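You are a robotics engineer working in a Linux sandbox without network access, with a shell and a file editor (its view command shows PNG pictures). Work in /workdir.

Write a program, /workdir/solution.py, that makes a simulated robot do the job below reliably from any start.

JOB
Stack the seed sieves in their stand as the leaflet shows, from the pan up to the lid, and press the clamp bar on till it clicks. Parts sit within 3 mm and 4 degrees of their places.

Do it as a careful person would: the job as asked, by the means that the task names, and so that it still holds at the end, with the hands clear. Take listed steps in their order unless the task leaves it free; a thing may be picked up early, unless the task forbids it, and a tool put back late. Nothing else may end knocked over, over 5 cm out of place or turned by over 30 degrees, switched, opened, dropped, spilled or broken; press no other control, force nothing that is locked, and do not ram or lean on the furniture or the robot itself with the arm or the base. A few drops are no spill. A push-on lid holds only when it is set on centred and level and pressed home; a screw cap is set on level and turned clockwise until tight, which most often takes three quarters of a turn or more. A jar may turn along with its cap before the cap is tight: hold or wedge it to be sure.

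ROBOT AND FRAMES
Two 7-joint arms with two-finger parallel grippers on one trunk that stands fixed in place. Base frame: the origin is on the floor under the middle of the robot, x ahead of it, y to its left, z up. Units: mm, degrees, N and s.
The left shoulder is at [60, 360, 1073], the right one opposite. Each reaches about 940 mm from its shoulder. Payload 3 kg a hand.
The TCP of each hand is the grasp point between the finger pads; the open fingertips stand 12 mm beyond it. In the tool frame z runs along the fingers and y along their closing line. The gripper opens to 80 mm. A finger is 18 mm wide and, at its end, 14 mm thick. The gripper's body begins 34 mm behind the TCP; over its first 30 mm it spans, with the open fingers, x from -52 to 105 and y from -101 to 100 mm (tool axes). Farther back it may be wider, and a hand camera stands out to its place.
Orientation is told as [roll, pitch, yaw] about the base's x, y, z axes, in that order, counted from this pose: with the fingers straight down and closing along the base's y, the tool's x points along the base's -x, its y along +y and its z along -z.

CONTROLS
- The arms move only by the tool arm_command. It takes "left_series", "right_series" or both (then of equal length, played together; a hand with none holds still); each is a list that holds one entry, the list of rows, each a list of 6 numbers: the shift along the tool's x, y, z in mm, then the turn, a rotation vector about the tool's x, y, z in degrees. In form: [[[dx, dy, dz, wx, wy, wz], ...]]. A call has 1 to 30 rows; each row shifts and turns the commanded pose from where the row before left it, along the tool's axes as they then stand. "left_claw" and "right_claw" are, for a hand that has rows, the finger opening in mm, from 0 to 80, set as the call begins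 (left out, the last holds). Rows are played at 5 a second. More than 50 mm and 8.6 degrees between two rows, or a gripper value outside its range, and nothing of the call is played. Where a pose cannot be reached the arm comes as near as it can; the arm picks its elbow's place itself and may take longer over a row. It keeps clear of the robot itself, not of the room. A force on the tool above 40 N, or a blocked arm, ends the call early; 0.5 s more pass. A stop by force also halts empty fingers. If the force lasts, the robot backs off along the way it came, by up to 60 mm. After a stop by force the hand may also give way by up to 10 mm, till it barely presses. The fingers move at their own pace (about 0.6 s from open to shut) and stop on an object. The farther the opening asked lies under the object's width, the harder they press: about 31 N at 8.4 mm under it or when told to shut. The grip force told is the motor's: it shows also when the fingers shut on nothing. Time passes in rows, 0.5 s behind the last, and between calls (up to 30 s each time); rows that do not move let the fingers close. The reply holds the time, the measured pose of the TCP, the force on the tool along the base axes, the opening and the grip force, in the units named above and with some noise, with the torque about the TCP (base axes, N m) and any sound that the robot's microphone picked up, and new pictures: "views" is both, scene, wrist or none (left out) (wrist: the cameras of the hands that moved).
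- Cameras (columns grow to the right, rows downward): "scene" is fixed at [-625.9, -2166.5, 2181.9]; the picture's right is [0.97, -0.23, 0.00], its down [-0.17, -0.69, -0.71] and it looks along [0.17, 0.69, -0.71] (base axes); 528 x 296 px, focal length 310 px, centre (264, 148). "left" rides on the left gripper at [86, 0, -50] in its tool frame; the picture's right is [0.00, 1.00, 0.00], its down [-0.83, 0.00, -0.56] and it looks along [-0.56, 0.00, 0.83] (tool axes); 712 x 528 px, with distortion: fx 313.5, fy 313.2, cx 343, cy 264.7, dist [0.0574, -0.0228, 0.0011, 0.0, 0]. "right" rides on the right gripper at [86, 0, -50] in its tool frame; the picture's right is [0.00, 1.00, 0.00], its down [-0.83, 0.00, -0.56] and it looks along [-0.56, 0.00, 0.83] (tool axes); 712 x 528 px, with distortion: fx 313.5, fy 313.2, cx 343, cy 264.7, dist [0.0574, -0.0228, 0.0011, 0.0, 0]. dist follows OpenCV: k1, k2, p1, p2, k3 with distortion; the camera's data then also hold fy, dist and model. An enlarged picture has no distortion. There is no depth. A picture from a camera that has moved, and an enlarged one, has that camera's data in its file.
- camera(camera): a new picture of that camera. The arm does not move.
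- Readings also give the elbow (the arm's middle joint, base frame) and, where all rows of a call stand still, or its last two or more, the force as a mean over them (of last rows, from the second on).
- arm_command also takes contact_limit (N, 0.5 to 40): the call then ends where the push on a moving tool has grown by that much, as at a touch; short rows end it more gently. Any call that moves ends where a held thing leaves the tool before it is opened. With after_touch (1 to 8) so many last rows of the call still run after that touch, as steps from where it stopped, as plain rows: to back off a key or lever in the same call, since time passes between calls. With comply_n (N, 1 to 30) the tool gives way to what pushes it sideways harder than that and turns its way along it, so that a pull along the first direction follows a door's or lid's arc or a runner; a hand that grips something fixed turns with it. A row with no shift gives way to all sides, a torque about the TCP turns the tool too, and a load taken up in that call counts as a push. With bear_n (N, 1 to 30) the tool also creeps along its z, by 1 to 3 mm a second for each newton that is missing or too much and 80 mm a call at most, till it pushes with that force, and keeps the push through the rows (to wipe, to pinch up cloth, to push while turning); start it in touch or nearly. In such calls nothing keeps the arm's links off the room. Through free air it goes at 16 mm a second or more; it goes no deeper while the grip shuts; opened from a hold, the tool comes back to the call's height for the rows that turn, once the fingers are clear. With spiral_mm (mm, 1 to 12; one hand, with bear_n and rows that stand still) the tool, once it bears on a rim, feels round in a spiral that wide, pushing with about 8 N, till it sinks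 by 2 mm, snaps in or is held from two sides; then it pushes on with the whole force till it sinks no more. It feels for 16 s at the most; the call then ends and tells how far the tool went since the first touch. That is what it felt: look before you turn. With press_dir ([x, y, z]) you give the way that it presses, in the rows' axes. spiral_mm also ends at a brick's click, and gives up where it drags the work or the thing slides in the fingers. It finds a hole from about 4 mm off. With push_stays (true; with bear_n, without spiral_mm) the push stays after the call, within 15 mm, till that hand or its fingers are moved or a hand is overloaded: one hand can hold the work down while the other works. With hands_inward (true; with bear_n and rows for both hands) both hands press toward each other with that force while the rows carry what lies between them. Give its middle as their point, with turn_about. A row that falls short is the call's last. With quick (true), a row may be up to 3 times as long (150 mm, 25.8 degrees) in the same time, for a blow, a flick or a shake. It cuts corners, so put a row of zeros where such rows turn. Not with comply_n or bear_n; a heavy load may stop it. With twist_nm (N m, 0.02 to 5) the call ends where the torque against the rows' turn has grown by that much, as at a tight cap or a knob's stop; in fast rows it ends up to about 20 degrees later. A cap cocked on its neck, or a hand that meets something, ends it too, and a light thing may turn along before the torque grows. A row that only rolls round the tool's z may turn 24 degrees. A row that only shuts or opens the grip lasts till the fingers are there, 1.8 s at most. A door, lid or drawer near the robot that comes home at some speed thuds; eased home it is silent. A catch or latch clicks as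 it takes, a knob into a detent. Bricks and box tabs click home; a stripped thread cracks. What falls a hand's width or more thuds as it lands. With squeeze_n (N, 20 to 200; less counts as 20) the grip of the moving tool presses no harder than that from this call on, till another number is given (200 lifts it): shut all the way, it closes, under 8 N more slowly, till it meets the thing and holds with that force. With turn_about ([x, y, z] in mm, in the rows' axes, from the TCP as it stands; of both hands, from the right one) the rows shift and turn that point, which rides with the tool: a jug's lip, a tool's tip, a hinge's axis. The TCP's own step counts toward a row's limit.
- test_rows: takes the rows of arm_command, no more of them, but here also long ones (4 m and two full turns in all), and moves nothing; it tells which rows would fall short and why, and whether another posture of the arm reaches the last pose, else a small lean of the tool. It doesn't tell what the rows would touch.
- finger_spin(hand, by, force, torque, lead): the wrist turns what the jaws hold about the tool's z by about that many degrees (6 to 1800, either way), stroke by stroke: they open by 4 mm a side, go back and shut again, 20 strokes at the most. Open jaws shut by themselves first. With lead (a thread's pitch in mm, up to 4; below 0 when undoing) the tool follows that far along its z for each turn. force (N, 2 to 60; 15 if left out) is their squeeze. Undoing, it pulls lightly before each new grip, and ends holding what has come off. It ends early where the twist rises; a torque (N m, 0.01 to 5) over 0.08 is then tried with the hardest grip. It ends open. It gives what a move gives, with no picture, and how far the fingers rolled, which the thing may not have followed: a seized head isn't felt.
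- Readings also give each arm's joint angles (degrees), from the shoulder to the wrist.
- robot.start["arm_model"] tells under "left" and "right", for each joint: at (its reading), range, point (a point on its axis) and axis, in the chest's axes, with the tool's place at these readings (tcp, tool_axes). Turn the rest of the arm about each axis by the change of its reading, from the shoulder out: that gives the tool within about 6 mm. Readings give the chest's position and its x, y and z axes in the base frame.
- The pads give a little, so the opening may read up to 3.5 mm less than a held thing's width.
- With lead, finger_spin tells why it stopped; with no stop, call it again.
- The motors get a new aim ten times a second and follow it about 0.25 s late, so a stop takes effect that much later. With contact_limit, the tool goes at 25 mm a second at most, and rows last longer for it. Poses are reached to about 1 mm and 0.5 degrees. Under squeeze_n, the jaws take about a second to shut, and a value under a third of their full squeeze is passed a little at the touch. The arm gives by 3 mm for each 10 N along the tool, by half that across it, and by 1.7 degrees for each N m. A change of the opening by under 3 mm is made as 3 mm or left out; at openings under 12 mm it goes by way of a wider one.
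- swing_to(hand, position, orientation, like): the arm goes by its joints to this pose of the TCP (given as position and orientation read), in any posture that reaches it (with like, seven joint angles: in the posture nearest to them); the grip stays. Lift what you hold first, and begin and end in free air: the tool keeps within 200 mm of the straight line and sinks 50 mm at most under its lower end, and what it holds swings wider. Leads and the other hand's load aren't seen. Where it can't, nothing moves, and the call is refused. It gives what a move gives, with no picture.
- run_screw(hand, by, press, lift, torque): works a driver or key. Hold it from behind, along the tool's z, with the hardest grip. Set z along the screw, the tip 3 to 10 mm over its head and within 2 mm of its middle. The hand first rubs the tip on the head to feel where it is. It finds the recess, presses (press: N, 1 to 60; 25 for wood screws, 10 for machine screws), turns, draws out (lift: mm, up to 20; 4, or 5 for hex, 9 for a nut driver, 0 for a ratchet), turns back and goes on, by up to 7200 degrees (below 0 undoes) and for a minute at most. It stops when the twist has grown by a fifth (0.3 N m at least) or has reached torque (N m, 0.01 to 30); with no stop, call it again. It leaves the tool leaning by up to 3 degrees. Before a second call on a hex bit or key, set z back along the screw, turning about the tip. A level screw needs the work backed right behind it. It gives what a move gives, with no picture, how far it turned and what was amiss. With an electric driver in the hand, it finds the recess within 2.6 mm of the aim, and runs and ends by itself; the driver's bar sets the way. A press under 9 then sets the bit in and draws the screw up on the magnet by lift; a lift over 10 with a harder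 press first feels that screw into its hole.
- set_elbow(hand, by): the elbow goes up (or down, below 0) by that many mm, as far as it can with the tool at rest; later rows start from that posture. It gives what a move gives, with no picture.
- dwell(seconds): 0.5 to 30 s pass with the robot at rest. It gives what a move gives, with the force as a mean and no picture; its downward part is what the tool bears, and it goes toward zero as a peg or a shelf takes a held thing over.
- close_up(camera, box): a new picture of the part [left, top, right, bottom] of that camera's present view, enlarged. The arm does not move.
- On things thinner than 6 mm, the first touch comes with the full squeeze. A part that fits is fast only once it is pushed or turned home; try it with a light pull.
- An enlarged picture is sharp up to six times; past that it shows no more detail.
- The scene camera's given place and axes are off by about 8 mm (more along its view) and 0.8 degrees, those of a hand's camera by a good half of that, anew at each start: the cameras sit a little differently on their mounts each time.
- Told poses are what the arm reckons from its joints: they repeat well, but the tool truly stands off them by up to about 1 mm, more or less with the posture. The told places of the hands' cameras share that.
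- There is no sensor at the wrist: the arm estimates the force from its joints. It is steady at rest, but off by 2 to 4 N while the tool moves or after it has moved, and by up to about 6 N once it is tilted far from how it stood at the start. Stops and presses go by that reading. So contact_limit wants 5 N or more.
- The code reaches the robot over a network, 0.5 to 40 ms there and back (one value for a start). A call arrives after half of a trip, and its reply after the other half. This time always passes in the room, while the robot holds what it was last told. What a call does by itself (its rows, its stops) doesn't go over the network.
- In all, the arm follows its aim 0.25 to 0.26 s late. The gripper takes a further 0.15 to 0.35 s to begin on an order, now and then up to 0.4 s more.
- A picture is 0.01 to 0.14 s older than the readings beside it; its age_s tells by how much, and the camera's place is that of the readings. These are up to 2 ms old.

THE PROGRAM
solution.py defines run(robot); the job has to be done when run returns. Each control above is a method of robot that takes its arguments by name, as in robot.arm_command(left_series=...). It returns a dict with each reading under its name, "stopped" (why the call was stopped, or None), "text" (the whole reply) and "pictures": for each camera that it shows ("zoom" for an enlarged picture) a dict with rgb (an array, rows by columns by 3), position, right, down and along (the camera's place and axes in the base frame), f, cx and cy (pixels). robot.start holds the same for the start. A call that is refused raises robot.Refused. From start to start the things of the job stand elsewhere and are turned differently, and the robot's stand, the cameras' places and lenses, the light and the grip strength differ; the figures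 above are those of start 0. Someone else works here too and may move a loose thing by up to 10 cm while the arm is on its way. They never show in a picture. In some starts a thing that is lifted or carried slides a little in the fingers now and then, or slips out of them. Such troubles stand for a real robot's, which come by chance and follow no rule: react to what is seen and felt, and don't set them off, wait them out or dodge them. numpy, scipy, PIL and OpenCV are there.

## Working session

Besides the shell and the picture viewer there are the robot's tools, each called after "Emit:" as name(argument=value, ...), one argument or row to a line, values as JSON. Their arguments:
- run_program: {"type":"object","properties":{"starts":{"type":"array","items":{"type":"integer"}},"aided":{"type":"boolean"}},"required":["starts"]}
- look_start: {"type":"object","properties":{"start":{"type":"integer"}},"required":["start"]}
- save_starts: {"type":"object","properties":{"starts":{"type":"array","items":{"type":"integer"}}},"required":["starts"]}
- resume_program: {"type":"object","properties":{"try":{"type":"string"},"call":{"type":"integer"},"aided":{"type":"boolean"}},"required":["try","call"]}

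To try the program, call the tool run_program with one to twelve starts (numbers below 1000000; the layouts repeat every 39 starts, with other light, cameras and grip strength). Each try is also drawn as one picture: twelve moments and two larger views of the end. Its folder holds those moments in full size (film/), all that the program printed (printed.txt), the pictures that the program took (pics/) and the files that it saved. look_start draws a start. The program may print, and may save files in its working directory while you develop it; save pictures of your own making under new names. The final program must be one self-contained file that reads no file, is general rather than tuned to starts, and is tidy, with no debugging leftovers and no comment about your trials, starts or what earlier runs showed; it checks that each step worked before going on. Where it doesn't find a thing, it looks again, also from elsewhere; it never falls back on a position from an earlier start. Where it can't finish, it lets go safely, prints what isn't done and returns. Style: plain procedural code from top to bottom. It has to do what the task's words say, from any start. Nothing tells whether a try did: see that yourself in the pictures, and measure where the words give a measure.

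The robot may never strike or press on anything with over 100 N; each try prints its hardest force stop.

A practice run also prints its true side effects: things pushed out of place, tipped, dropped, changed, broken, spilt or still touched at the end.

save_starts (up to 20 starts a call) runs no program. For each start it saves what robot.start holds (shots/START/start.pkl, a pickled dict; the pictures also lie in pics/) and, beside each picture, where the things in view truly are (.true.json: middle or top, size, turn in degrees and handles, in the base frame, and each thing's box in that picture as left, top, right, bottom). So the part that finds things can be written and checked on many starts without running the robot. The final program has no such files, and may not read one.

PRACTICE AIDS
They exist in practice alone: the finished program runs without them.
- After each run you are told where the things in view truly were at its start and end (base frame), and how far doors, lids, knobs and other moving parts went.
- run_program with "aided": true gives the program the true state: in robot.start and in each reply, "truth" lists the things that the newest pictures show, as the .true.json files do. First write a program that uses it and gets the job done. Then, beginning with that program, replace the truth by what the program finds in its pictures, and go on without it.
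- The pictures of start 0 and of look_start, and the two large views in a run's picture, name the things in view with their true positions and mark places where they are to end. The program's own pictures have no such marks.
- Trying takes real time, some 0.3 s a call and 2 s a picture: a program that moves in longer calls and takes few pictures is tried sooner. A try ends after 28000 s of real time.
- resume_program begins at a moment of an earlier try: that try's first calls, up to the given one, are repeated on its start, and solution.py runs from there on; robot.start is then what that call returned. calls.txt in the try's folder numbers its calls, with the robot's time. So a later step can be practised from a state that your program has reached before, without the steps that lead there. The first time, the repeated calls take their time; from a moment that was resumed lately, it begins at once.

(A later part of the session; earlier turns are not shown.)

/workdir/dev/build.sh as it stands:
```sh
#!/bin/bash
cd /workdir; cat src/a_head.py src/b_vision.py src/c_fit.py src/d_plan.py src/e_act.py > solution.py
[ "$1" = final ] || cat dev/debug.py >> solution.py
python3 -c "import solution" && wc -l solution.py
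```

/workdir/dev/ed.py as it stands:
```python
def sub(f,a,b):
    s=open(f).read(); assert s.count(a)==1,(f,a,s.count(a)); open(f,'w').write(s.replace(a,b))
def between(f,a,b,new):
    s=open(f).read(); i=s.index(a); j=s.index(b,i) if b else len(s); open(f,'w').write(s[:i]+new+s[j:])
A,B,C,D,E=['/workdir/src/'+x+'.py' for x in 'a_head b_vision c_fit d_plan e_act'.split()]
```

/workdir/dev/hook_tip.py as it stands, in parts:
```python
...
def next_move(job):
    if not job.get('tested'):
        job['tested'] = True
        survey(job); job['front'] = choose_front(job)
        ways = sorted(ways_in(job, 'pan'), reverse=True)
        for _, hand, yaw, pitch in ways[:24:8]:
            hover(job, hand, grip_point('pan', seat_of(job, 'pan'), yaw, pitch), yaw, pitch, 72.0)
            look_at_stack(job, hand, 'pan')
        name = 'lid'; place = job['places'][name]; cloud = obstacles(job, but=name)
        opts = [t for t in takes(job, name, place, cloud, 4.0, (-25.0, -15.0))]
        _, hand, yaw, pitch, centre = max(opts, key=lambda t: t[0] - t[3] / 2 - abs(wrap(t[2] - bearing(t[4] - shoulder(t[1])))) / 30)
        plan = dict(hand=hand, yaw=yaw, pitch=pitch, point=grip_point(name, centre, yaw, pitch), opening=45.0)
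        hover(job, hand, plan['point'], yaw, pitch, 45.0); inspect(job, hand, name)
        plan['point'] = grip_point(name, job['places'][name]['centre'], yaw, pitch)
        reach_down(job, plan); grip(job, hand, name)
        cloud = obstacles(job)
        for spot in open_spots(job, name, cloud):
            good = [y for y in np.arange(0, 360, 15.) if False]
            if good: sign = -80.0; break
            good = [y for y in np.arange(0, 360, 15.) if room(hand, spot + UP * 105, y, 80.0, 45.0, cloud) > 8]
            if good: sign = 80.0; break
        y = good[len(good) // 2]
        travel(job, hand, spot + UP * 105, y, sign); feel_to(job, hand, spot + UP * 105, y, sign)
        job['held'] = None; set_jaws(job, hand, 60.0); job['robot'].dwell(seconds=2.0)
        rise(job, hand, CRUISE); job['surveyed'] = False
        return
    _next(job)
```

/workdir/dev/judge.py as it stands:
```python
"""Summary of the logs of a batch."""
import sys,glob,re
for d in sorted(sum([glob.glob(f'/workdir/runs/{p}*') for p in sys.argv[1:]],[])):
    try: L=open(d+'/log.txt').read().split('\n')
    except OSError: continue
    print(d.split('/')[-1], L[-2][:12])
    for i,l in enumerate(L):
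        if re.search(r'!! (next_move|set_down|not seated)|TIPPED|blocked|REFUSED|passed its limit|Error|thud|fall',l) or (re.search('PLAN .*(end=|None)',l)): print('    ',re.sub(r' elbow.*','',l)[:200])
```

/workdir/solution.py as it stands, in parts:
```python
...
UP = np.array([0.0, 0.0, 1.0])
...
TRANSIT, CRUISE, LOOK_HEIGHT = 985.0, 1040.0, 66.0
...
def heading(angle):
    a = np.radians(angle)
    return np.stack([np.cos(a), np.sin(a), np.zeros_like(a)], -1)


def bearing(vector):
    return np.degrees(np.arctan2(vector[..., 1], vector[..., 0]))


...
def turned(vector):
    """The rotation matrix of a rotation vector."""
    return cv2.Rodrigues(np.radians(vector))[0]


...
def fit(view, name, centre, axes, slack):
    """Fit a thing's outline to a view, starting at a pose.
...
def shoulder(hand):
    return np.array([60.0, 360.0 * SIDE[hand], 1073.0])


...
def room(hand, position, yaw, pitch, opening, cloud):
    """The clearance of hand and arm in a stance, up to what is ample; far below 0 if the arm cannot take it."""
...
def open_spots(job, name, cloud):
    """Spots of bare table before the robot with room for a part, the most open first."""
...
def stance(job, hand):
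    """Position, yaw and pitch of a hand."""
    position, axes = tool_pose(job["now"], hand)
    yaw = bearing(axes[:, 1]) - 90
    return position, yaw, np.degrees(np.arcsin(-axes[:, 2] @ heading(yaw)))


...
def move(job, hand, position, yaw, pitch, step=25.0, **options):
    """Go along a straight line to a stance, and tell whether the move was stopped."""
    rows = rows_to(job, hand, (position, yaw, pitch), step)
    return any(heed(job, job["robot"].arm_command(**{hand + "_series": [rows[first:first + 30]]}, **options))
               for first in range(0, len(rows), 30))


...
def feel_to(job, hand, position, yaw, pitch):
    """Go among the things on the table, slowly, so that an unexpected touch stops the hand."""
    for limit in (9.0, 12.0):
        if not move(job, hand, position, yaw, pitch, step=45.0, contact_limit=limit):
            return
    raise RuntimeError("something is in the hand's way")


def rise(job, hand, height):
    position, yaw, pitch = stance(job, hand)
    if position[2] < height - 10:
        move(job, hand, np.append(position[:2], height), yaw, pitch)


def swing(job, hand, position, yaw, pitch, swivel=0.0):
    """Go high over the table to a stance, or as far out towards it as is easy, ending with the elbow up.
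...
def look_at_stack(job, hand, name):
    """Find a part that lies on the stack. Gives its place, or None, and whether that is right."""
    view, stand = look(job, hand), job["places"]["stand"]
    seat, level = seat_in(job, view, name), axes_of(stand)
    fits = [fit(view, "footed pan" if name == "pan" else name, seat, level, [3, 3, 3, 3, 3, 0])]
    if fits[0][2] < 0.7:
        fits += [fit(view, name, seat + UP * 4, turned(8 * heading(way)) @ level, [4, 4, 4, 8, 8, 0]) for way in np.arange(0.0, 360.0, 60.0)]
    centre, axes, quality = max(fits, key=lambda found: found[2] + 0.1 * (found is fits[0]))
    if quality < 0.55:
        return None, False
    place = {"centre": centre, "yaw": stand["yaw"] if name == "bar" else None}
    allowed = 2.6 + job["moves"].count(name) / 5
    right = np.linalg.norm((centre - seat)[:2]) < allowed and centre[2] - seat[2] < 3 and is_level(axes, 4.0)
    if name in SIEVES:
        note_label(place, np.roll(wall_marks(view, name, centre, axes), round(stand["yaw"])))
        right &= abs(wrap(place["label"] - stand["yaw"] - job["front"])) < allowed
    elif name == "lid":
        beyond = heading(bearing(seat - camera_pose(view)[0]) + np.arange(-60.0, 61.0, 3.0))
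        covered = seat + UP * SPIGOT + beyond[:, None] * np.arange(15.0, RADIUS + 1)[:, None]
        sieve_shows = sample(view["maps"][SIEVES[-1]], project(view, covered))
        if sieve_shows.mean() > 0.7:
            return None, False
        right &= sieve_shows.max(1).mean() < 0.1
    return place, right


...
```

```bash
cd /workdir && for s in 171 179 189; do echo == $s; awk '$1<135' runs/026_start$s/log.txt | grep -v 'label\|picture\|^ *[0-9.]*     [a-z]* {' | sed 's/ elbow.*//' | cut -c1-200 | sed -n '14,200p' | grep 'fit\|seated\|SEATED\|!!\|REF\|swing' | head -45; done
```

```text
== 171
  52.4    fit stand [477.3 -14.3 734.5] moved [1.4 -2.7 -5.5] yaw 5.20 tilt [-0.0 -0.0] q 0.88 err[1.3 -3.3 -5.5] true yaw -175.0 tilt 0
  52.4    fit footed pan [477.5 -14.2 755.5] moved [1.9 -0.9 1.5] yaw 5.36 tilt [-0.2 0.0] q 0.33 
  52.4    fit pan [471.5 -9.7 762.1] moved [-4.1 3.7 4.1] yaw 4.90 tilt [-4.4 -4.2] q 0.31 err[168.5 39.3 22.1] true yaw 178.0 tilt 0
  52.4    fit pan [469.8 -9.9 762.9] moved [-5.7 3.4 4.9] yaw 5.40 tilt [1.8 -0.6] q 0.30 err[166.8 39.1 22.9] true yaw 178.0 tilt 0
  52.4    fit pan [470.6 -11.5 761.8] moved [-5.0 1.8 3.8] yaw 5.61 tilt [0.7 5.3] q 0.32 err[167.6 37.5 21.8] true yaw 178.0 tilt 0
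  52.4    fit pan [473.2 -12.6 763.5] moved [-2.3 0.7 5.5] yaw 7.58 tilt [-13.4 9.9] q 0.48 err[170.2 36.4 23.5] true yaw 178.0 tilt 0
  52.4    fit pan [473.6 -12.2 763.1] moved [-1.9 1.1 5.1] yaw 6.57 tilt [-14.6 7.9] q 0.50 err[170.6 36.8 23.1] true yaw 178.0 tilt 0
  52.4    fit pan [472.0 -9.4 762.3] moved [-3.5 3.9 4.3] yaw 5.09 tilt [-7.7 -4.7] q 0.31 err[169.0 39.6 22.3] true yaw 178.0 tilt 0
  52.4 !! not seated pan None
  54.7       #22 swing r -> [476.2 -11.4 1039.7] [0.0 0.0 149.6] J (37 1 3 122 0 57 -110) w 72.10  
  67.1    fit stand [474.5 -11.2 735.1] moved [-1.3 0.5 -4.9] yaw 5.32 tilt [-0.0 0.0] q 0.86 err[-1.5 -0.2 -4.9] true yaw -175.0 tilt 0
  67.1    fit footed pan [474.5 -11.0 755.3] moved [-1.6 1.1 1.3] yaw 5.36 tilt [-0.7 0.0] q 0.33 
  67.1    fit pan [475.0 -7.9 751.9] moved [-1.0 4.2 -6.1] yaw 8.09 tilt [12.9 -16.5] q 0.55 err[172.0 41.1 11.9] true yaw 178.0 tilt 0
  67.1    fit pan [473.0 -12.3 753.3] moved [-3.0 -0.2 -4.7] yaw 7.01 tilt [18.6 -6.4] q 0.53 err[170.0 36.7 13.3] true yaw 178.0 tilt 0
  67.1    fit pan [472.9 -12.8 753.8] moved [-3.2 -0.7 -4.2] yaw 5.53 tilt [19.5 -5.0] q 0.53 err[169.9 36.2 13.8] true yaw 178.0 tilt 0
  67.1    fit pan [480.2 -16.3 758.5] moved [4.1 -4.2 0.5] yaw 5.23 tilt [0.7 7.1] q 0.29 err[177.2 32.7 18.5] true yaw 178.0 tilt 0
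  67.1    fit pan [481.4 -15.8 757.8] moved [5.3 -3.8 -0.2] yaw 5.43 tilt [-5.0 5.8] q 0.31 err[178.4 33.2 17.8] true yaw 178.0 tilt 0
  67.1    fit pan [481.8 -12.7 756.8] moved [5.8 -0.6 -1.2] yaw 5.12 tilt [-7.1 -5.7] q 0.27 err[178.8 36.3 16.8] true yaw 178.0 tilt 0
  67.1 !! not seated pan None
  69.5       #27 swing r -> [476.2 -11.6 1040.3] [-0.3 0.0 -24.4] J (36 1 4 122 0 57 64) w 72.10  
  81.7    fit stand [477.4 -14.0 735.2] moved [1.5 -2.3 -4.8] yaw 5.25 tilt [0.0 -0.0] q 0.85 err[1.4 -3.0 -4.8] true yaw -175.0 tilt 0
  81.7    fit footed pan [477.7 -13.9 756.3] moved [1.8 -0.8 2.3] yaw 5.35 tilt [-1.0 -1.2] q 0.31 
  81.7    fit pan [470.0 -10.1 764.9] moved [-5.9 3.0 6.9] yaw 5.24 tilt [-1.9 0.2] q 0.32 err[167.0 38.9 24.9] true yaw 178.0 tilt 0
  81.7    fit pan [469.9 -10.2 764.5] moved [-5.9 2.9 6.5] yaw 5.35 tilt [-1.5 0.6] q 0.32 err[166.9 38.8 24.5] true yaw 178.0 tilt 0
  81.7    fit pan [469.9 -10.6 764.1] moved [-5.9 2.6 6.1] yaw 5.50 tilt [-0.3 2.1] q 0.31 err[166.9 38.4 24.1] true yaw 178.0 tilt 0
  81.7    fit pan [470.8 -13.1 760.2] moved [-5.0 0.0 2.2] yaw 5.21 tilt [0.4 10.4] q 0.29 err[167.8 35.9 20.2] true yaw 178.0 tilt 0
  81.7    fit pan [476.5 -12.6 757.3] moved [0.7 0.6 -0.7] yaw 6.81 tilt [-17.0 6.6] q 0.51 err[173.5 36.4 17.3] true yaw 178.0 tilt 0
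  81.7    fit pan [473.1 -11.0 764.8] moved [-2.7 2.2 6.8] yaw 5.29 tilt [-15.7 3.9] q 0.32 err[170.1 38.0 24.8] true yaw 178.0 tilt 0
  81.7 !! not seated pan None
  84.2       #32 swing r -> [540.2 -349.8 1299.5] [0.0 0.0 89.9] J (3 -12 -1 98 0 94 -88) w 72.10  
  88.5       #33 swing l -> [623.4 103.8 1039.8] [-0.1 -25.0 -24.0] J (24 5 0 126 0 24 1) w 79.90  
 100.3    fit lid [626.6 104.7 739.6] moved [3.6 0.6 -0.4] yaw -0.00 tilt [-0.0 0.0] q 0.90 err[2.6 -0.3 -0.4] true yaw -82.0 tilt 0
 100.3    fit lid [624.8 104.3 739.3] moved [-1.8 -0.4 -0.3] yaw -0.00 tilt [-0.0 0.0] q 0.93 err[0.8 -0.7 -0.7] true yaw -82.0 tilt 0
 108.0 REFUSED swing_to it found no way there; nothing moved
 113.5 REFUSED swing_to it found no way there; nothing moved
 120.9       #51 swing l -> [625.6 105.0 1040.3] [-0.2 -25.2 -24.0] J (22 5 2 126 0 24 0) w 18.40  
== 179
  47.8    fit stand [429.9 -90.8 736.6] moved [-4.1 0.5 -3.4] yaw 0.59 tilt [-0.0 0.0] q 0.77 err[-3.1 2.2 -3.4] true yaw -179.0 tilt 0
  47.8    fit footed pan [429.5 -90.8 755.3] moved [-1.6 0.7 1.3] yaw 0.51 tilt [-0.2 1.8] q 0.29 
  47.8    fit pan [431.0 -87.4 753.0] moved [-0.1 4.1 -5.0] yaw 3.70 tilt [12.8 -19.5] q 0.52 err[140.0 -198.4 13.0] true yaw 27.0 tilt 0
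  47.8    fit pan [427.5 -92.6 753.8] moved [-3.6 -1.1 -4.2] yaw 2.18 tilt [21.5 -5.6] q 0.51 err[136.5 -203.6 13.8] true yaw 27.0 tilt 0
  47.8    fit pan [427.8 -92.9 754.2] moved [-3.3 -1.5 -3.8] yaw 0.33 tilt [22.1 -4.3] q 0.51 err[136.8 -203.9 14.2] true yaw 27.0 tilt 0
  47.8    fit pan [435.4 -96.4 758.1] moved [4.3 -4.9 0.1] yaw 0.34 tilt [1.2 7.0] q 0.26 err[144.4 -207.4 18.1] true yaw 27.0 tilt 0
  47.8    fit pan [437.5 -96.2 757.8] moved [6.4 -4.8 -0.2] yaw 0.67 tilt [-6.1 6.7] q 0.28 err[146.5 -207.2 17.8] true yaw 27.0 tilt 0
  47.8    fit pan [437.9 -94.8 762.2] moved [6.8 -3.3 4.2] yaw 0.45 tilt [-3.0 -1.5] q 0.27 err[146.9 -205.8 22.2] true yaw 27.0 tilt 0
  47.8 !! not seated pan None
  50.2       #23 swing r -> [434.0 -91.6 1040.1] [0.0 0.1 -143.4] J (37 -13 -1 138 0 55 -181) w 72.00  
  60.0    fit stand [430.9 -95.0 736.0] moved [-3.1 -3.8 -4.0] yaw 0.07 tilt [-0.0 -0.0] q 0.81 err[-2.1 -2.0 -4.0] true yaw -179.0 tilt 0
  60.0    fit footed pan [430.3 -95.2 754.6] moved [-2.0 -1.2 0.6] yaw 0.50 tilt [-1.3 -0.7] q 0.28 
  60.0    fit pan [435.1 -89.2 760.2] moved [2.9 4.8 2.2] yaw 1.18 tilt [6.3 -4.2] q 0.26 err[144.1 -200.2 20.2] true yaw 27.0 tilt 0
  60.0    fit pan [433.8 -89.4 759.7] moved [1.6 4.7 1.7] yaw 1.17 tilt [11.5 -6.1] q 0.28 err[142.8 -200.4 19.7] true yaw 27.0 tilt 0
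  60.0    fit pan [431.3 -92.2 760.5] moved [-1.0 1.8 2.5] yaw -1.17 tilt [18.6 8.9] q 0.49 err[140.3 -203.2 20.5] true yaw 27.0 tilt 0
  60.0    fit pan [432.9 -96.1 758.8] moved [0.7 -2.0 0.8] yaw -2.59 tilt [13.2 17.5] q 0.47 err[141.9 -207.1 18.8] true yaw 27.0 tilt 0
  60.0    fit pan [438.1 -90.2 760.0] moved [5.8 3.8 2.0] yaw 0.70 tilt [-5.0 -0.9] q 0.29 err[147.1 -201.2 20.0] true yaw 27.0 tilt 0
  60.0    fit pan [438.1 -89.5 760.5] moved [5.9 4.5 2.5] yaw 0.41 tilt [-4.5 -2.9] q 0.28 err[147.1 -200.5 20.5] true yaw 27.0 tilt 0
  60.0 !! not seated pan None
  62.4       #28 swing r -> [434.3 -91.1 1040.4] [0.0 -0.1 150.4] J (36 -13 0 138 0 55 -115) w 72.00  
  72.1    fit stand [430.0 -91.1 736.9] moved [-4.0 0.1 -3.1] yaw 0.72 tilt [-0.0 0.0] q 0.80 err[-3.0 1.9 -3.1] true yaw -179.0 tilt 0
  72.1    fit footed pan [430.2 -91.2 757.5] moved [-1.0 0.5 3.5] yaw 0.50 tilt [-0.4 -1.1] q 0.30 
  72.1    fit pan [430.1 -88.0 753.6] moved [-1.0 3.7 -4.4] yaw 4.12 tilt [15.7 -16.9] q 0.50 err[139.1 -199.0 13.6] true yaw 27.0 tilt 0
  72.1    fit pan [428.9 -92.1 755.0] moved [-2.2 -0.4 -3.0] yaw 2.22 tilt [19.7 -7.7] q 0.48 err[137.9 -203.1 15.0] true yaw 27.0 tilt 0
  72.1    fit pan [428.3 -93.2 755.5] moved [-2.8 -1.5 -2.5] yaw 0.31 tilt [22.1 -4.2] q 0.49 err[137.3 -204.2 15.5] true yaw 27.0 tilt 0
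  72.1    fit pan [435.0 -96.2 758.7] moved [3.8 -4.4 0.7] yaw 0.00 tilt [4.0 6.1] q 0.26 err[144.0 -207.2 18.7] true yaw 27.0 tilt 0
  72.1    fit pan [438.1 -95.6 758.3] moved [6.9 -3.9 0.3] yaw 0.73 tilt [-6.7 3.6] q 0.26 err[147.1 -206.6 18.3] true yaw 27.0 tilt 0
  72.1    fit pan [437.4 -92.6 757.1] moved [6.3 -0.9 -0.9] yaw 0.32 tilt [-6.2 -4.9] q 0.24 err[146.4 -203.6 17.1] true yaw 27.0 tilt 0
  72.1 !! not seated pan None
  74.8       #33 swing r -> [540.1 -349.7 1300.0] [0.1 0.2 89.8] J (4 -12 -2 98 -1 94 -88) w 72.00  
  76.8       #34 swing l -> [652.6 -109.6 1039.8] [0.1 -24.8 -99.9] J (32 34 2 78 25 60 -77) w 80.00  
  87.9    fit lid [654.0 -114.4 739.4] moved [0.9 -5.1 -0.6] yaw -0.00 tilt [-0.0 0.0] q 0.84 err[1.0 -3.4 -0.6] true yaw -159.0 tilt 0
  87.9    fit lid [653.5 -112.4 738.8] moved [-0.5 1.9 -0.6] yaw 0.00 tilt [0.0 0.0] q 0.81 err[0.5 -1.4 -1.2] true yaw -159.0 tilt 0
  95.7 REFUSED swing_to it found no way there; nothing moved
 101.7 REFUSED swing_to it found no way there; nothing moved
 105.3       #52 swing l -> [653.7 -111.9 1039.5] [-0.2 -24.7 -99.5] J (32 35 2 77 24 60 -76) w 18.50  
 126.0       #59 swing l -> [419.9 100.7 1129.8] [-0.2 21.9 -10.1] J (33 -7 -1 116 8 92 21) w 45.50  
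 130.1       #62 swing l -> [600.1 170.5 1099.9] [0.1 12.0 -100.2] J (28 4 -5 108 -12 70 -73) w 80.00  
 133.0       #64 swing l -> [740.3 80.2 1089.9] [-0.3 21.9 169.7] J (22 22 2 92 -8 44 -162) w 80.00  
== 189
  49.6    fit stand [576.5 66.3 738.3] moved [-0.2 -0.3 -1.7] yaw 88.74 tilt [-0.0 0.0] q 0.77 err[-0.5 0.3 -1.7] true yaw -91.0 tilt 0
  49.6    fit footed pan [576.0 67.3 755.2] moved [-0.8 1.6 1.2] yaw 88.86 tilt [-2.4 0.4] q 0.31 
  49.6    fit pan [578.1 69.4 753.6] moved [1.2 3.6 -4.4] yaw 88.19 tilt [4.5 -21.6] q 0.52 err[252.1 -23.6 13.6] true yaw -153.0 tilt 0
  49.6    fit pan [573.2 66.1 753.8] moved [-3.7 0.4 -4.2] yaw 86.51 tilt [16.9 -13.6] q 0.50 err[247.2 -26.9 13.8] true yaw -153.0 tilt 0
  49.6    fit pan [577.7 59.8 760.2] moved [0.9 -6.0 2.2] yaw 89.13 tilt [9.2 4.0] q 0.25 err[251.7 -33.2 20.2] true yaw -153.0 tilt 0
  49.6    fit pan [580.6 59.4 762.0] moved [3.7 -6.3 4.0] yaw 88.94 tilt [-1.5 2.7] q 0.30 err[254.6 -33.6 22.0] true yaw -153.0 tilt 0
  49.6    fit pan [581.4 60.7 758.8] moved [4.6 -5.0 0.8] yaw 88.95 tilt [-6.1 1.2] q 0.27 err[255.4 -32.3 18.8] true yaw -153.0 tilt 0
  49.6    fit pan [580.9 64.3 757.4] moved [4.0 -1.4 -0.6] yaw 89.66 tilt [-4.3 -9.5] q 0.23 err[254.9 -28.7 17.4] true yaw -153.0 tilt 0
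  49.6 !! not seated pan None
  52.0       #23 swing r -> [576.5 66.5 1039.8] [-0.1 -0.1 -55.3] J (40 23 0 92 0 65 95) w 72.00  
  64.4    fit stand [577.6 65.5 737.4] moved [0.9 -1.1 -2.6] yaw 88.88 tilt [0.0 -0.0] q 0.80 err[0.6 -0.5 -2.6] true yaw -91.0 tilt 0
  64.4    fit footed pan [578.1 64.4 754.5] moved [1.2 -2.0 0.5] yaw 88.86 tilt [1.0 -1.3] q 0.29 
  64.4    fit pan [574.5 71.6 758.8] moved [-2.5 5.3 0.8] yaw 88.82 tilt [-1.7 -4.8] q 0.28 err[248.5 -21.4 18.8] true yaw -153.0 tilt 0
  64.4    fit pan [573.0 70.1 760.5] moved [-3.9 3.7 2.5] yaw 89.18 tilt [1.6 3.4] q 0.32 err[247.0 -22.9 20.5] true yaw -153.0 tilt 0
  64.4    fit pan [572.9 69.9 761.0] moved [-4.0 3.6 3.0] yaw 89.13 tilt [2.8 4.2] q 0.29 err[246.9 -23.1 21.0] true yaw -153.0 tilt 0
  64.4    fit pan [574.3 65.6 759.3] moved [-2.7 -0.8 1.3] yaw 88.42 tilt [-3.6 19.0] q 0.29 err[248.3 -27.4 19.3] true yaw -153.0 tilt 0
  64.4    fit pan [578.6 67.2 759.3] moved [1.6 0.8 1.3] yaw 86.55 tilt [-15.6 14.0] q 0.48 err[252.6 -25.8 19.3] true yaw -153.0 tilt 0
  64.4    fit pan [575.8 71.1 758.9] moved [-1.1 4.8 0.9] yaw 88.97 tilt [-7.7 -2.8] q 0.27 err[249.8 -21.9 18.9] true yaw -153.0 tilt 0
  64.4 !! not seated pan None
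  66.8       #28 swing r -> [576.8 66.0 1040.4] [-0.1 0.2 -61.1] J (40 23 -1 92 1 65 100) w 72.00  
  75.1    fit stand [577.7 65.3 736.6] moved [1.0 -1.3 -3.4] yaw 89.22 tilt [0.0 -0.0] q 0.77 err[0.7 -0.7 -3.4] true yaw -91.0 tilt 0
  75.1    fit footed pan [577.8 64.7 755.8] moved [0.7 -1.8 1.8] yaw 88.86 tilt [0.8 -1.2] q 0.30 
  75.1    fit pan [573.6 72.3 763.0] moved [-3.5 5.8 5.0] yaw 88.93 tilt [0.8 -0.1] q 0.32 err[247.6 -20.7 23.0] true yaw -153.0 tilt 0
  75.1    fit pan [573.4 72.4 763.0] moved [-3.6 6.0 5.0] yaw 88.85 tilt [1.3 -0.9] q 0.29 err[247.4 -20.6 23.0] true yaw -153.0 tilt 0
  75.1    fit pan [573.2 71.6 763.0] moved [-3.8 5.2 5.0] yaw 88.98 tilt [2.4 2.4] q 0.30 err[247.2 -21.4 23.0] true yaw -153.0 tilt 0
  75.1    fit pan [574.7 68.3 763.3] moved [-2.4 1.8 5.3] yaw 88.44 tilt [-4.4 17.2] q 0.29 err[248.7 -24.7 23.3] true yaw -153.0 tilt 0
  75.1    fit pan [577.3 68.4 762.8] moved [0.2 1.9 4.8] yaw 86.62 tilt [-11.6 15.6] q 0.47 err[251.3 -24.6 22.8] true yaw -153.0 tilt 0
  75.1    fit pan [574.4 72.2 762.5] moved [-2.7 5.7 4.5] yaw 88.85 tilt [-2.3 -0.7] q 0.30 err[248.4 -20.8 22.5] true yaw -153.0 tilt 0
  75.1 !! not seated pan None
  77.9       #33 swing r -> [431.2 109.0 1040.3] [0.0 -25.0 52.1] J (44 2 8 131 0 23 -1) w 72.00  
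  92.9       #39 swing r -> [420.1 -100.8 1130.1] [0.0 22.1 10.0] J (31 -7 1 116 8 92 21) w 45.10  
  96.3       #42 swing r -> [599.9 -170.5 1099.9] [0.0 12.1 100.1] J (26 5 -3 108 -12 70 -73) w 80.00  
  99.3       #44 swing r -> [740.1 -80.2 1090.1] [0.1 21.8 -169.8] J (22 22 1 92 -7 44 -163) w 80.00  
 102.2       #46 swing r -> [539.6 -350.3 1300.2] [0.1 0.0 90.1] J (3 -12 -1 98 0 94 -89) w 80.00  
 104.9       #47 swing l -> [419.7 99.5 1129.9] [0.0 22.0 -10.1] J (25 -7 6 116 9 92 20) w 80.00  
 108.2       #49 swing l -> [599.8 170.0 1099.8] [-0.1 12.2 -100.1] J (21 5 2 108 -13 70 -72) w 80.00  
 111.2       #51 swing l -> [739.9 79.7 1090.4] [-0.2 21.9 169.9] J (21 22 2 92 -8 44 -162) w 80.00  
 114.1       #53 swing l -> [325.9 93.7 1040.5] [-0.1 0.1 -60.0] J (45 -28 0 152 0 57 -15) w 80.00  
```

```bash
cd /workdir && PYTHONPATH=dev python3 - <<'EOF'
from ed import *
between(E,'''    fits = [fit(view, "footed pan" if''','''    place = {"centre": centre, "yaw": stand["yaw"] if name''','''    centre, axes, quality = fit(view, "footed pan" if name == "pan" else name, seat, level, [3, 3, 3, 3, 3, 0])
    for way in heading(np.arange(0.0, 360.0, 60.0)) if quality < 0.7 else ():
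        *cocked, its_quality = fit(view, name, seat + UP * 4, turned(8 * way) @ level, [4, 4, 4, 8, 8, 0])
        if its_quality - 0.1 > quality:
            (centre, axes), quality = cocked, its_quality - 0.1
    if quality < 0.55:
        return None, False
''')
s=open('dev/hook_tip.py').read()
i=s.index("        ways = sorted(ways_in"); j=s.index("        name = 'lid'")
s=s[:i]+s[j:]
i=s.index("        for spot in open_spots"); j=s.index("        job['held'] = None")
s=s[:i]+'''        for spot in open_spots(job, name, cloud):
            y = bearing(spot - shoulder(hand))
            if np.hypot(*(spot - shoulder(hand))[:2]) > 640 and min(room(hand, spot + UP * z, y, 70.0, 45.0, cloud) for z in (150, 200)) > 8: break
        swing(job, hand, spot + UP * 300, y, 30.0); move(job, hand, spot + UP * 300, y, 70.0)
        feel_to(job, hand, spot + UP * 150, y, 70.0)
'''+s[j:]
s=s.replace("rise(job, hand, CRUISE); job","rise(job, hand, CRUISE); move(job, hand, stance(job, hand)[0] - heading(y) * 100, y, 20.0); job")
open('dev/hook_tip.py','w').write(s)
EOF
dev/build.sh && cat dev/hook_tip.py >> solution.py
```

```text
1385 solution.py
```

Emit:
run_program(
  starts=[171,179,176],
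  aided=true,
)

```text
start 171: the program ran to its end; ended at 527 s after 266 calls; force stops 1, the hardest at 40 N; side effects: none; picture: runs/027_start171/film.png
truly, at the start (base frame, mm): sieve stand middle [476.0, -11.0, 832.0], turned -175.0 degrees; seed pan middle [303.0, -49.0, 753.0], turned 178.0 degrees; blue sieve middle [752.0, 80.0, 753.0], turned -153.0 degrees; green sieve middle [330.0, 42.0, 753.0], turned -85.0 degrees; yellow sieve middle [734.0, -70.0, 753.0], turned 144.0 degrees; orange sieve middle [633.0, -86.0, 753.0], turned 64.0 degrees; red sieve middle [442.0, 118.0, 753.0], turned 151.0 degrees; sieve lid middle [624.0, 105.0, 753.0], turned -82.0 degrees; clamp bar middle [339.0, -130.0, 746.0], turned 18.0 degrees; leaflet middle [606.0, -325.0, 873.0], turned 170.0 degrees
truly, at the end (base frame, mm): sieve stand middle [476.0, -11.0, 832.0], turned -175.0 degrees; seed pan middle [476.0, -11.0, 767.0], turned 177.0 degrees; blue sieve middle [476.0, -11.0, 788.0], turned -175.0 degrees; green sieve middle [476.0, -12.0, 809.0], turned -175.0 degrees; yellow sieve middle [476.0, -12.0, 830.0], turned -174.0 degrees; orange sieve middle [476.0, -12.0, 851.0], turned -175.0 degrees; red sieve middle [475.0, -11.0, 872.0], turned -175.0 degrees; sieve lid middle [476.0, -12.0, 893.0], turned -39.0 degrees; clamp bar middle [476.0, -11.0, 913.0], turned 5.0 degrees
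yellow: it is not where it was
The sieves are stacked and the bar has clicked home.

start 179: the program ran to its end; ended at 903 s after 403 calls; force stops 0; side effects: none; picture: runs/027_start179/film.png
truly, at the start (base frame, mm): sieve stand middle [433.0, -93.0, 832.0], turned -179.0 degrees; seed pan middle [291.0, 111.0, 753.0], turned 27.0 degrees; blue sieve middle [614.0, -3.0, 753.0], turned -40.0 degrees; green sieve middle [395.0, 60.0, 753.0], turned -52.0 degrees; yellow sieve middle [839.0, -101.0, 753.0], turned 15.0 degrees; orange sieve middle [738.0, 37.0, 753.0], turned -86.0 degrees; red sieve middle [570.0, 100.0, 753.0], turned 84.0 degrees; sieve lid middle [653.0, -111.0, 753.0], turned -159.0 degrees; clamp bar middle [482.0, 120.0, 746.0], turned -88.0 degrees; leaflet middle [667.0, -310.0, 873.0], turned -171.0 degrees
truly, at the end (base frame, mm): sieve stand middle [433.0, -93.0, 832.0], turned -179.0 degrees; seed pan middle [433.0, -93.0, 767.0], turned 24.0 degrees; blue sieve middle [434.0, -92.0, 788.0], turned -180.0 degrees; green sieve middle [434.0, -93.0, 809.0], turned -180.0 degrees; yellow sieve middle [433.0, -93.0, 830.0], turned -180.0 degrees; orange sieve middle [433.0, -94.0, 851.0], turned -179.0 degrees; red sieve middle [434.0, -93.0, 872.0], turned -179.0 degrees; sieve lid middle [434.0, -93.0, 893.0], turned -79.0 degrees; clamp bar middle [433.0, -93.0, 913.0], turned 0.0 degrees
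blue: the hand did not get there
The sieves are stacked and the bar has clicked home.

start 176: the program ran to its end; ended at 693 s after 321 calls; force stops 0; side effects: none; picture: runs/027_start176/film.png
truly, at the start (base frame, mm): sieve stand middle [526.0, -60.0, 832.0], turned 179.0 degrees; seed pan middle [538.0, -193.0, 753.0], turned -72.0 degrees; blue sieve middle [721.0, -103.0, 753.0], turned 105.0 degrees; green sieve middle [556.0, 52.0, 753.0], turned -73.0 degrees; yellow sieve middle [815.0, -6.0, 753.0], turned 68.0 degrees; orange sieve middle [671.0, 87.0, 753.0], turned 110.0 degrees; red sieve middle [710.0, -4.0, 753.0], turned -87.0 degrees; sieve lid middle [359.0, -165.0, 753.0], turned -42.0 degrees; clamp bar middle [401.0, 43.0, 746.0], turned 172.0 degrees; leaflet middle [572.0, -390.0, 873.0], turned 178.0 degrees
truly, at the end (base frame, mm): sieve stand middle [527.0, -60.0, 832.0], turned 179.0 degrees; seed pan middle [526.0, -60.0, 767.0], turned -69.0 degrees; blue sieve middle [526.0, -61.0, 788.0], turned 179.0 degrees; green sieve middle [527.0, -61.0, 809.0], turned 180.0 degrees; yellow sieve middle [527.0, -61.0, 830.0], turned 180.0 degrees; orange sieve middle [527.0, -61.0, 851.0], turned 179.0 degrees; red sieve middle [526.0, -61.0, 872.0], turned 180.0 degrees; sieve lid middle [526.0, -61.0, 893.0], turned -43.0 degrees; clamp bar middle [527.0, -60.0, 913.0], turned 179.0 degrees
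pan: it is not where it was
orange: the hand has no room to seat it
red: it slipped out of the fingers
The sieves are stacked and the bar has clicked home.
```

```bash
cd /workdir && python3 dev/judge.py 027 | cut -c1-220; for s in 171 179 176; do echo == $s; grep 'lid' runs/027_start$s/log.txt | grep -v '   fit' | cut -c1-200 | head -30; done
```

```text
027_start171  526.9 END
       67.5       #29 l 1 {left_claw=60.00} -> [616.8 3.7 1039.8] [0.1 31.4 -32.4] F [-0.8 -0.7 2.2] w 60.20  thud
      251.0 TIPPED yellow [731.3 -69.6 748.1] up [3.6 0.2 9.3] merit 0.10 raised 0.00 1 err[-64.7 -8.6 8.1] true yaw 138.0 tilt 0
      251.0 !! next_move it is not where it was
      514.0       #262 l 28 {contact_limit=32.00} -> [475.6 -11.2 919.4] [-0.1 0.1 5.4] F [-1.9 -0.4 2.9] w 21.40 stopped in row 22 (left hand): the force on the tool passed its limit at 40 N (the reading 
027_start176  692.6 END
       53.3 TIPPED lid [345.3 -158.6 767.4] up [2.0 6.0 -7.7] merit 0.20 raised 0.00 1 err[-35.7 -45.6 27.4] true yaw -43.0 tilt 0
      415.4 !! next_move the hand has no room to seat it
      536.6 !! next_move it slipped out of the fingers
027_start179  903.2 END
       64.7       #30 l 1 {left_claw=60.00} -> [601.9 -13.7 1039.3] [-0.2 32.0 -34.6] F [0.8 -1.5 0.4] w 60.00  thud
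      161.9 !! not seated blue None
      175.9 TIPPED blue [613.7 -16.2 769.2] up [9.5 3.1 0.1] merit 0.93 raised 0.00 1 err[-12.3 -3.2 38.2] true yaw -71.0 tilt 90
      192.0 TIPPED blue [614.2 -16.3 769.7] up [9.5 3.3 -0.1] merit 0.88 raised 0.00 2 err[-11.8 -3.3 38.7] true yaw -71.0 tilt 90
      201.4 REFUSED swing_to it found no way there; nothing moved
      207.2 REFUSED swing_to it found no way there; nothing moved
      212.0 !! set_down the hand did not get there
      212.0 !! next_move the hand did not get there
      302.4 TIPPED blue [612.4 -13.3 769.2] up [9.5 3.2 0.1] merit 0.93 raised 0.00 1 err[-12.6 -3.3 36.2] true yaw -71.0 tilt 90
      318.2 TIPPED blue [612.8 -13.3 769.2] up [9.5 3.2 -0.0] merit 0.87 raised 0.00 2 err[-12.2 -3.3 36.2] true yaw -71.0 tilt 90
      338.3 REFUSED swing_to it found no way there; nothing moved
      344.8 REFUSED swing_to it found no way there; nothing moved
      356.7       #163 l 15 {contact_limit=6.00} -> [630.2 -89.9 772.9] [-0.3 55.4 109.9] F [-2.9 2.2 -2.0] w 57.50 stopped in row 14 (left hand): the arm was blocked (forearm on something outside); the co
      360.0       #164 l 9 {contact_limit=6.00} -> [630.3 -91.2 775.4] [-0.3 55.9 109.9] F [-2.0 0.7 -2.3] w 57.50 stopped in row 5 (left hand): the arm was blocked (forearm on something outside); the comm
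      682.2 TIPPED lid [543.1 69.1 753.0] up [-2.5 5.3 8.1] merit 1.07 raised 0.00 1 err[1.1 0.1 28.0] true yaw -165.0 tilt 142
      703.2 TIPPED lid [539.1 76.4 765.4] up [2.4 -5.6 -7.9] merit 0.99 raised 0.00 2 err[-2.9 7.4 40.4] true yaw -165.0 tilt 142
      721.8 TIPPED lid [539.5 77.0 766.0] up [2.4 -5.8 -7.8] merit 0.98 raised 0.00 3 err[-2.5 8.0 41.0] true yaw -165.0 tilt 142
      740.3 TIPPED lid [538.6 76.6 764.9] up [2.4 -5.8 -7.8] merit 0.91 raised 0.00 3 err[-3.4 7.6 39.9] true yaw -165.0 tilt 142
      759.4 TIPPED lid [539.2 76.9 765.9] up [2.4 -5.7 -7.8] merit 0.92 raised 0.00 3 err[-2.8 7.9 40.9] true yaw -165.0 tilt 142
== 171
  23.9     lid {centre=[622.9 104.2 740.0] yaw=None} err[-1.1 -0.8 0.0] true yaw -82.0 tilt 0
  54.3 ANY lid [625.9 104.8 740.2] up [-0.0 0.0 10.0] merit 1.10 raised 0.00 1 err[1.9 -0.2 0.2] true yaw -82.0 tilt 0
  54.3 refine lid {centre=[624.2 104.5 740.0] yaw=None} [0.2 2.5 -9.8 -0.7 0.2 0.2]
  93.1     lid {centre=[606.2 101.7 740.0] yaw=None} err[-0.8 -0.3 0.0] true yaw -40.0 tilt 0
 278.4     lid {centre=[606.0 102.0 740.0] yaw=None} err[-1.0 -0.0 0.0] true yaw -40.0 tilt 0
 450.9 PLAN lid {merit=10.10 hand=left yaw=20.00 pitch=0.00 point=[606.0 102.0 765.0] put=20.38 opening=45.00} 0.19
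 463.1 ANY lid [607.0 102.1 740.6] up [0.0 0.0 10.0] merit 1.03 raised 0.00 1 err[-0.0 0.1 0.6] true yaw -40.0 tilt 0
 463.1 refine lid {centre=[606.8 102.1 740.0] yaw=None} [-0.2 2.6 -10.5 -0.6 0.2 0.2]
 463.1 PLAN lid {merit=10.10 hand=left yaw=20.00 pitch=0.00 point=[606.8 102.1 765.0] put=20.38 opening=45.00} 0.17
 467.1 refine lid {centre=[607.7 102.1 740.0] yaw=None} [-0.2 2.6 -10.5 -0.6 0.2 0.2]
 473.7    held {name=lid centre=[-1.5 -0.1 25.3] opening=45.00 seen=True} err[1.0 -0.2 0.1] true yaw -39.0 tilt 0
 476.9    held {name=lid centre=[-0.9 -0.3 25.1] opening=45.00 seen=True} err[-0.0 -0.0 0.1] true yaw -39.0 tilt 0
 482.9 SEATED lid {centre=[476.1 -11.8 880.1] yaw=None}
== 179
  24.6     lid {centre=[653.3 -109.4 740.0] yaw=None} err[0.3 1.6 0.0] true yaw -159.0 tilt 0
  52.3 ANY lid [654.1 -113.7 739.7] up [0.0 0.0 10.0] merit 0.94 raised 0.00 1 err[1.1 -2.7 -0.3] true yaw -159.0 tilt 0
  52.3 refine lid {centre=[653.6 -112.1 740.0] yaw=None} [-4.6 0.5 -10.5 -0.3 -0.2 0.2]
 111.9     lid {centre=[544.4 70.9 740.0] yaw=None} err[2.4 1.9 15.0] true yaw -165.0 tilt 142
 276.5     lid {centre=[544.3 70.8 740.0] yaw=None} err[2.3 1.8 15.0] true yaw -165.0 tilt 142
 389.9     lid {centre=[542.0 69.4 740.0] yaw=None} err[0.0 0.4 15.0] true yaw -165.0 tilt 142
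 665.2 PLAN lid {merit=10.10 hand=right yaw=0.00 pitch=0.00 point=[542.0 69.4 765.0] put=0.44 opening=45.00} 0.26
 682.2 TIPPED lid [543.1 69.1 753.0] up [-2.5 5.3 8.1] merit 1.07 raised 0.00 1 err[1.1 0.1 28.0] true yaw -165.0 tilt 142
 682.2 PLAN lid {hand=left yaw=148.00 pitch=20.00 point=[540.1 73.2 763.0] rest=([631.0 29.4 758.8] 148.00 -11.25) opening=72.00} 2.54
 703.2 TIPPED lid [539.1 76.4 765.4] up [2.4 -5.6 -7.9] merit 0.99 raised 0.00 2 err[-2.9 7.4 40.4] true yaw -165.0 tilt 142
 703.2 PLAN lid {hand=left yaw=316.00 pitch=55.00 point=[543.5 70.2 763.5] rest=([628.2 31.7 769.6] 316.00 -30.00) opening=72.00} 2.24
 721.8 TIPPED lid [539.5 77.0 766.0] up [2.4 -5.8 -7.8] merit 0.98 raised 0.00 3 err[-2.5 8.0 41.0] true yaw -165.0 tilt 142
 721.8 PLAN lid {hand=left yaw=132.00 pitch=-30.00 point=[542.6 71.6 765.7] rest=([627.3 33.0 767.6] 132.00 55.00) opening=72.00} 2.05
 740.3 TIPPED lid [538.6 76.6 764.9] up [2.4 -5.8 -7.8] merit 0.91 raised 0.00 3 err[-3.4 7.6 39.9] true yaw -165.0 tilt 142
 740.3 PLAN lid {hand=left yaw=316.00 pitch=55.00 point=[543.0 70.3 763.1] rest=([628.2 31.7 769.3] 316.00 -30.00) opening=72.00} 2.26
 759.4 TIPPED lid [539.2 76.9 765.9] up [2.4 -5.7 -7.8] merit 0.92 raised 0.00 3 err[-2.8 7.9 40.9] true yaw -165.0 tilt 142
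 812.8     lid {centre=[621.0 30.5 740.0] yaw=None} err[0.0 1.5 0.0] true yaw -79.0 tilt 0
 812.8 PLAN lid {merit=10.10 hand=right yaw=0.00 pitch=0.00 point=[621.0 30.5 765.0] put=0.40 opening=45.00} 0.27
 838.0 ANY lid [621.2 30.1 740.4] up [0.0 0.0 10.0] merit 1.15 raised 0.00 1 err[0.2 1.1 0.4] true yaw -79.0 tilt 0
 838.0 refine lid {centre=[621.2 30.2 740.0] yaw=None} [-0.6 -2.9 1.0 -0.2 0.0 -0.2]
 838.0 PLAN lid {merit=10.10 hand=right yaw=0.00 pitch=0.00 point=[621.2 30.2 765.0] put=0.40 opening=45.00} 0.16
 842.0 refine lid {centre=[621.5 29.8 740.0] yaw=None} [-0.6 -2.9 1.0 -0.2 0.0 -0.2]
 850.3    held {name=lid centre=[-0.3 0.1 23.6] opening=45.00 seen=True} err[-0.2 0.7 0.5] true yaw -79.0 tilt 0
 853.6    held {name=lid centre=[0.2 0.4 23.8] opening=45.00 seen=True} err[-0.3 0.1 0.6] true yaw -79.0 tilt 0
 859.6 SEATED lid {centre=[434.2 -91.9 879.3] yaw=None}
== 176
  25.1     lid {centre=[358.3 -165.8 740.0] yaw=None} err[-0.7 -0.8 0.0] true yaw -42.0 tilt 0
  53.3 TIPPED lid [345.3 -158.6 767.4] up [2.0 6.0 -7.7] merit 0.20 raised 0.00 1 err[-35.7 -45.6 27.4] true yaw -43.0 tilt 0
  77.9     lid {centre=[380.0 -113.3 740.0] yaw=None} err[-1.0 -0.3 0.0] true yaw -43.0 tilt 0
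 462.6     lid {centre=[380.3 -113.1 740.0] yaw=None} err[-0.7 -0.1 0.0] true yaw -43.0 tilt 0
 561.3     lid {centre=[380.4 -113.3 740.0] yaw=None} err[-0.6 -0.3 0.0] true yaw -43.0 tilt 0
 608.9 PLAN lid {merit=10.10 hand=right yaw=20.00 pitch=0.00 point=[380.4 -113.2 765.0] put=20.38 opening=45.00} 0.22
 622.0 ANY lid [380.5 -113.2 740.8] up [0.0 0.0 10.0] merit 1.08 raised 0.00 1 err[-0.5 -0.2 0.8] true yaw -43.0 tilt 0
 622.0 refine lid {centre=[380.4 -113.3 740.0] yaw=None} [1.4 2.8 3.0 0.2 0.5 -0.0]
 622.0 PLAN lid {merit=10.10 hand=right yaw=20.00 pitch=0.00 point=[380.4 -113.3 765.0] put=20.38 opening=45.00} 0.17
 626.1 refine lid {centre=[381.0 -113.0 740.0] yaw=None} [1.4 2.8 3.0 0.2 0.5 -0.0]
 633.2    held {name=lid centre=[0.6 0.4 27.8] opening=45.00 seen=True} err[-0.9 0.1 1.2] true yaw -43.0 tilt 0
 636.5    held {name=lid centre=[0.6 0.3 27.7] opening=45.00 seen=True} err[-0.7 -0.1 0.6] true yaw -43.0 tilt 0
 643.8 SEATED lid {centre=[525.6 -60.6 880.1] yaw=None}
```

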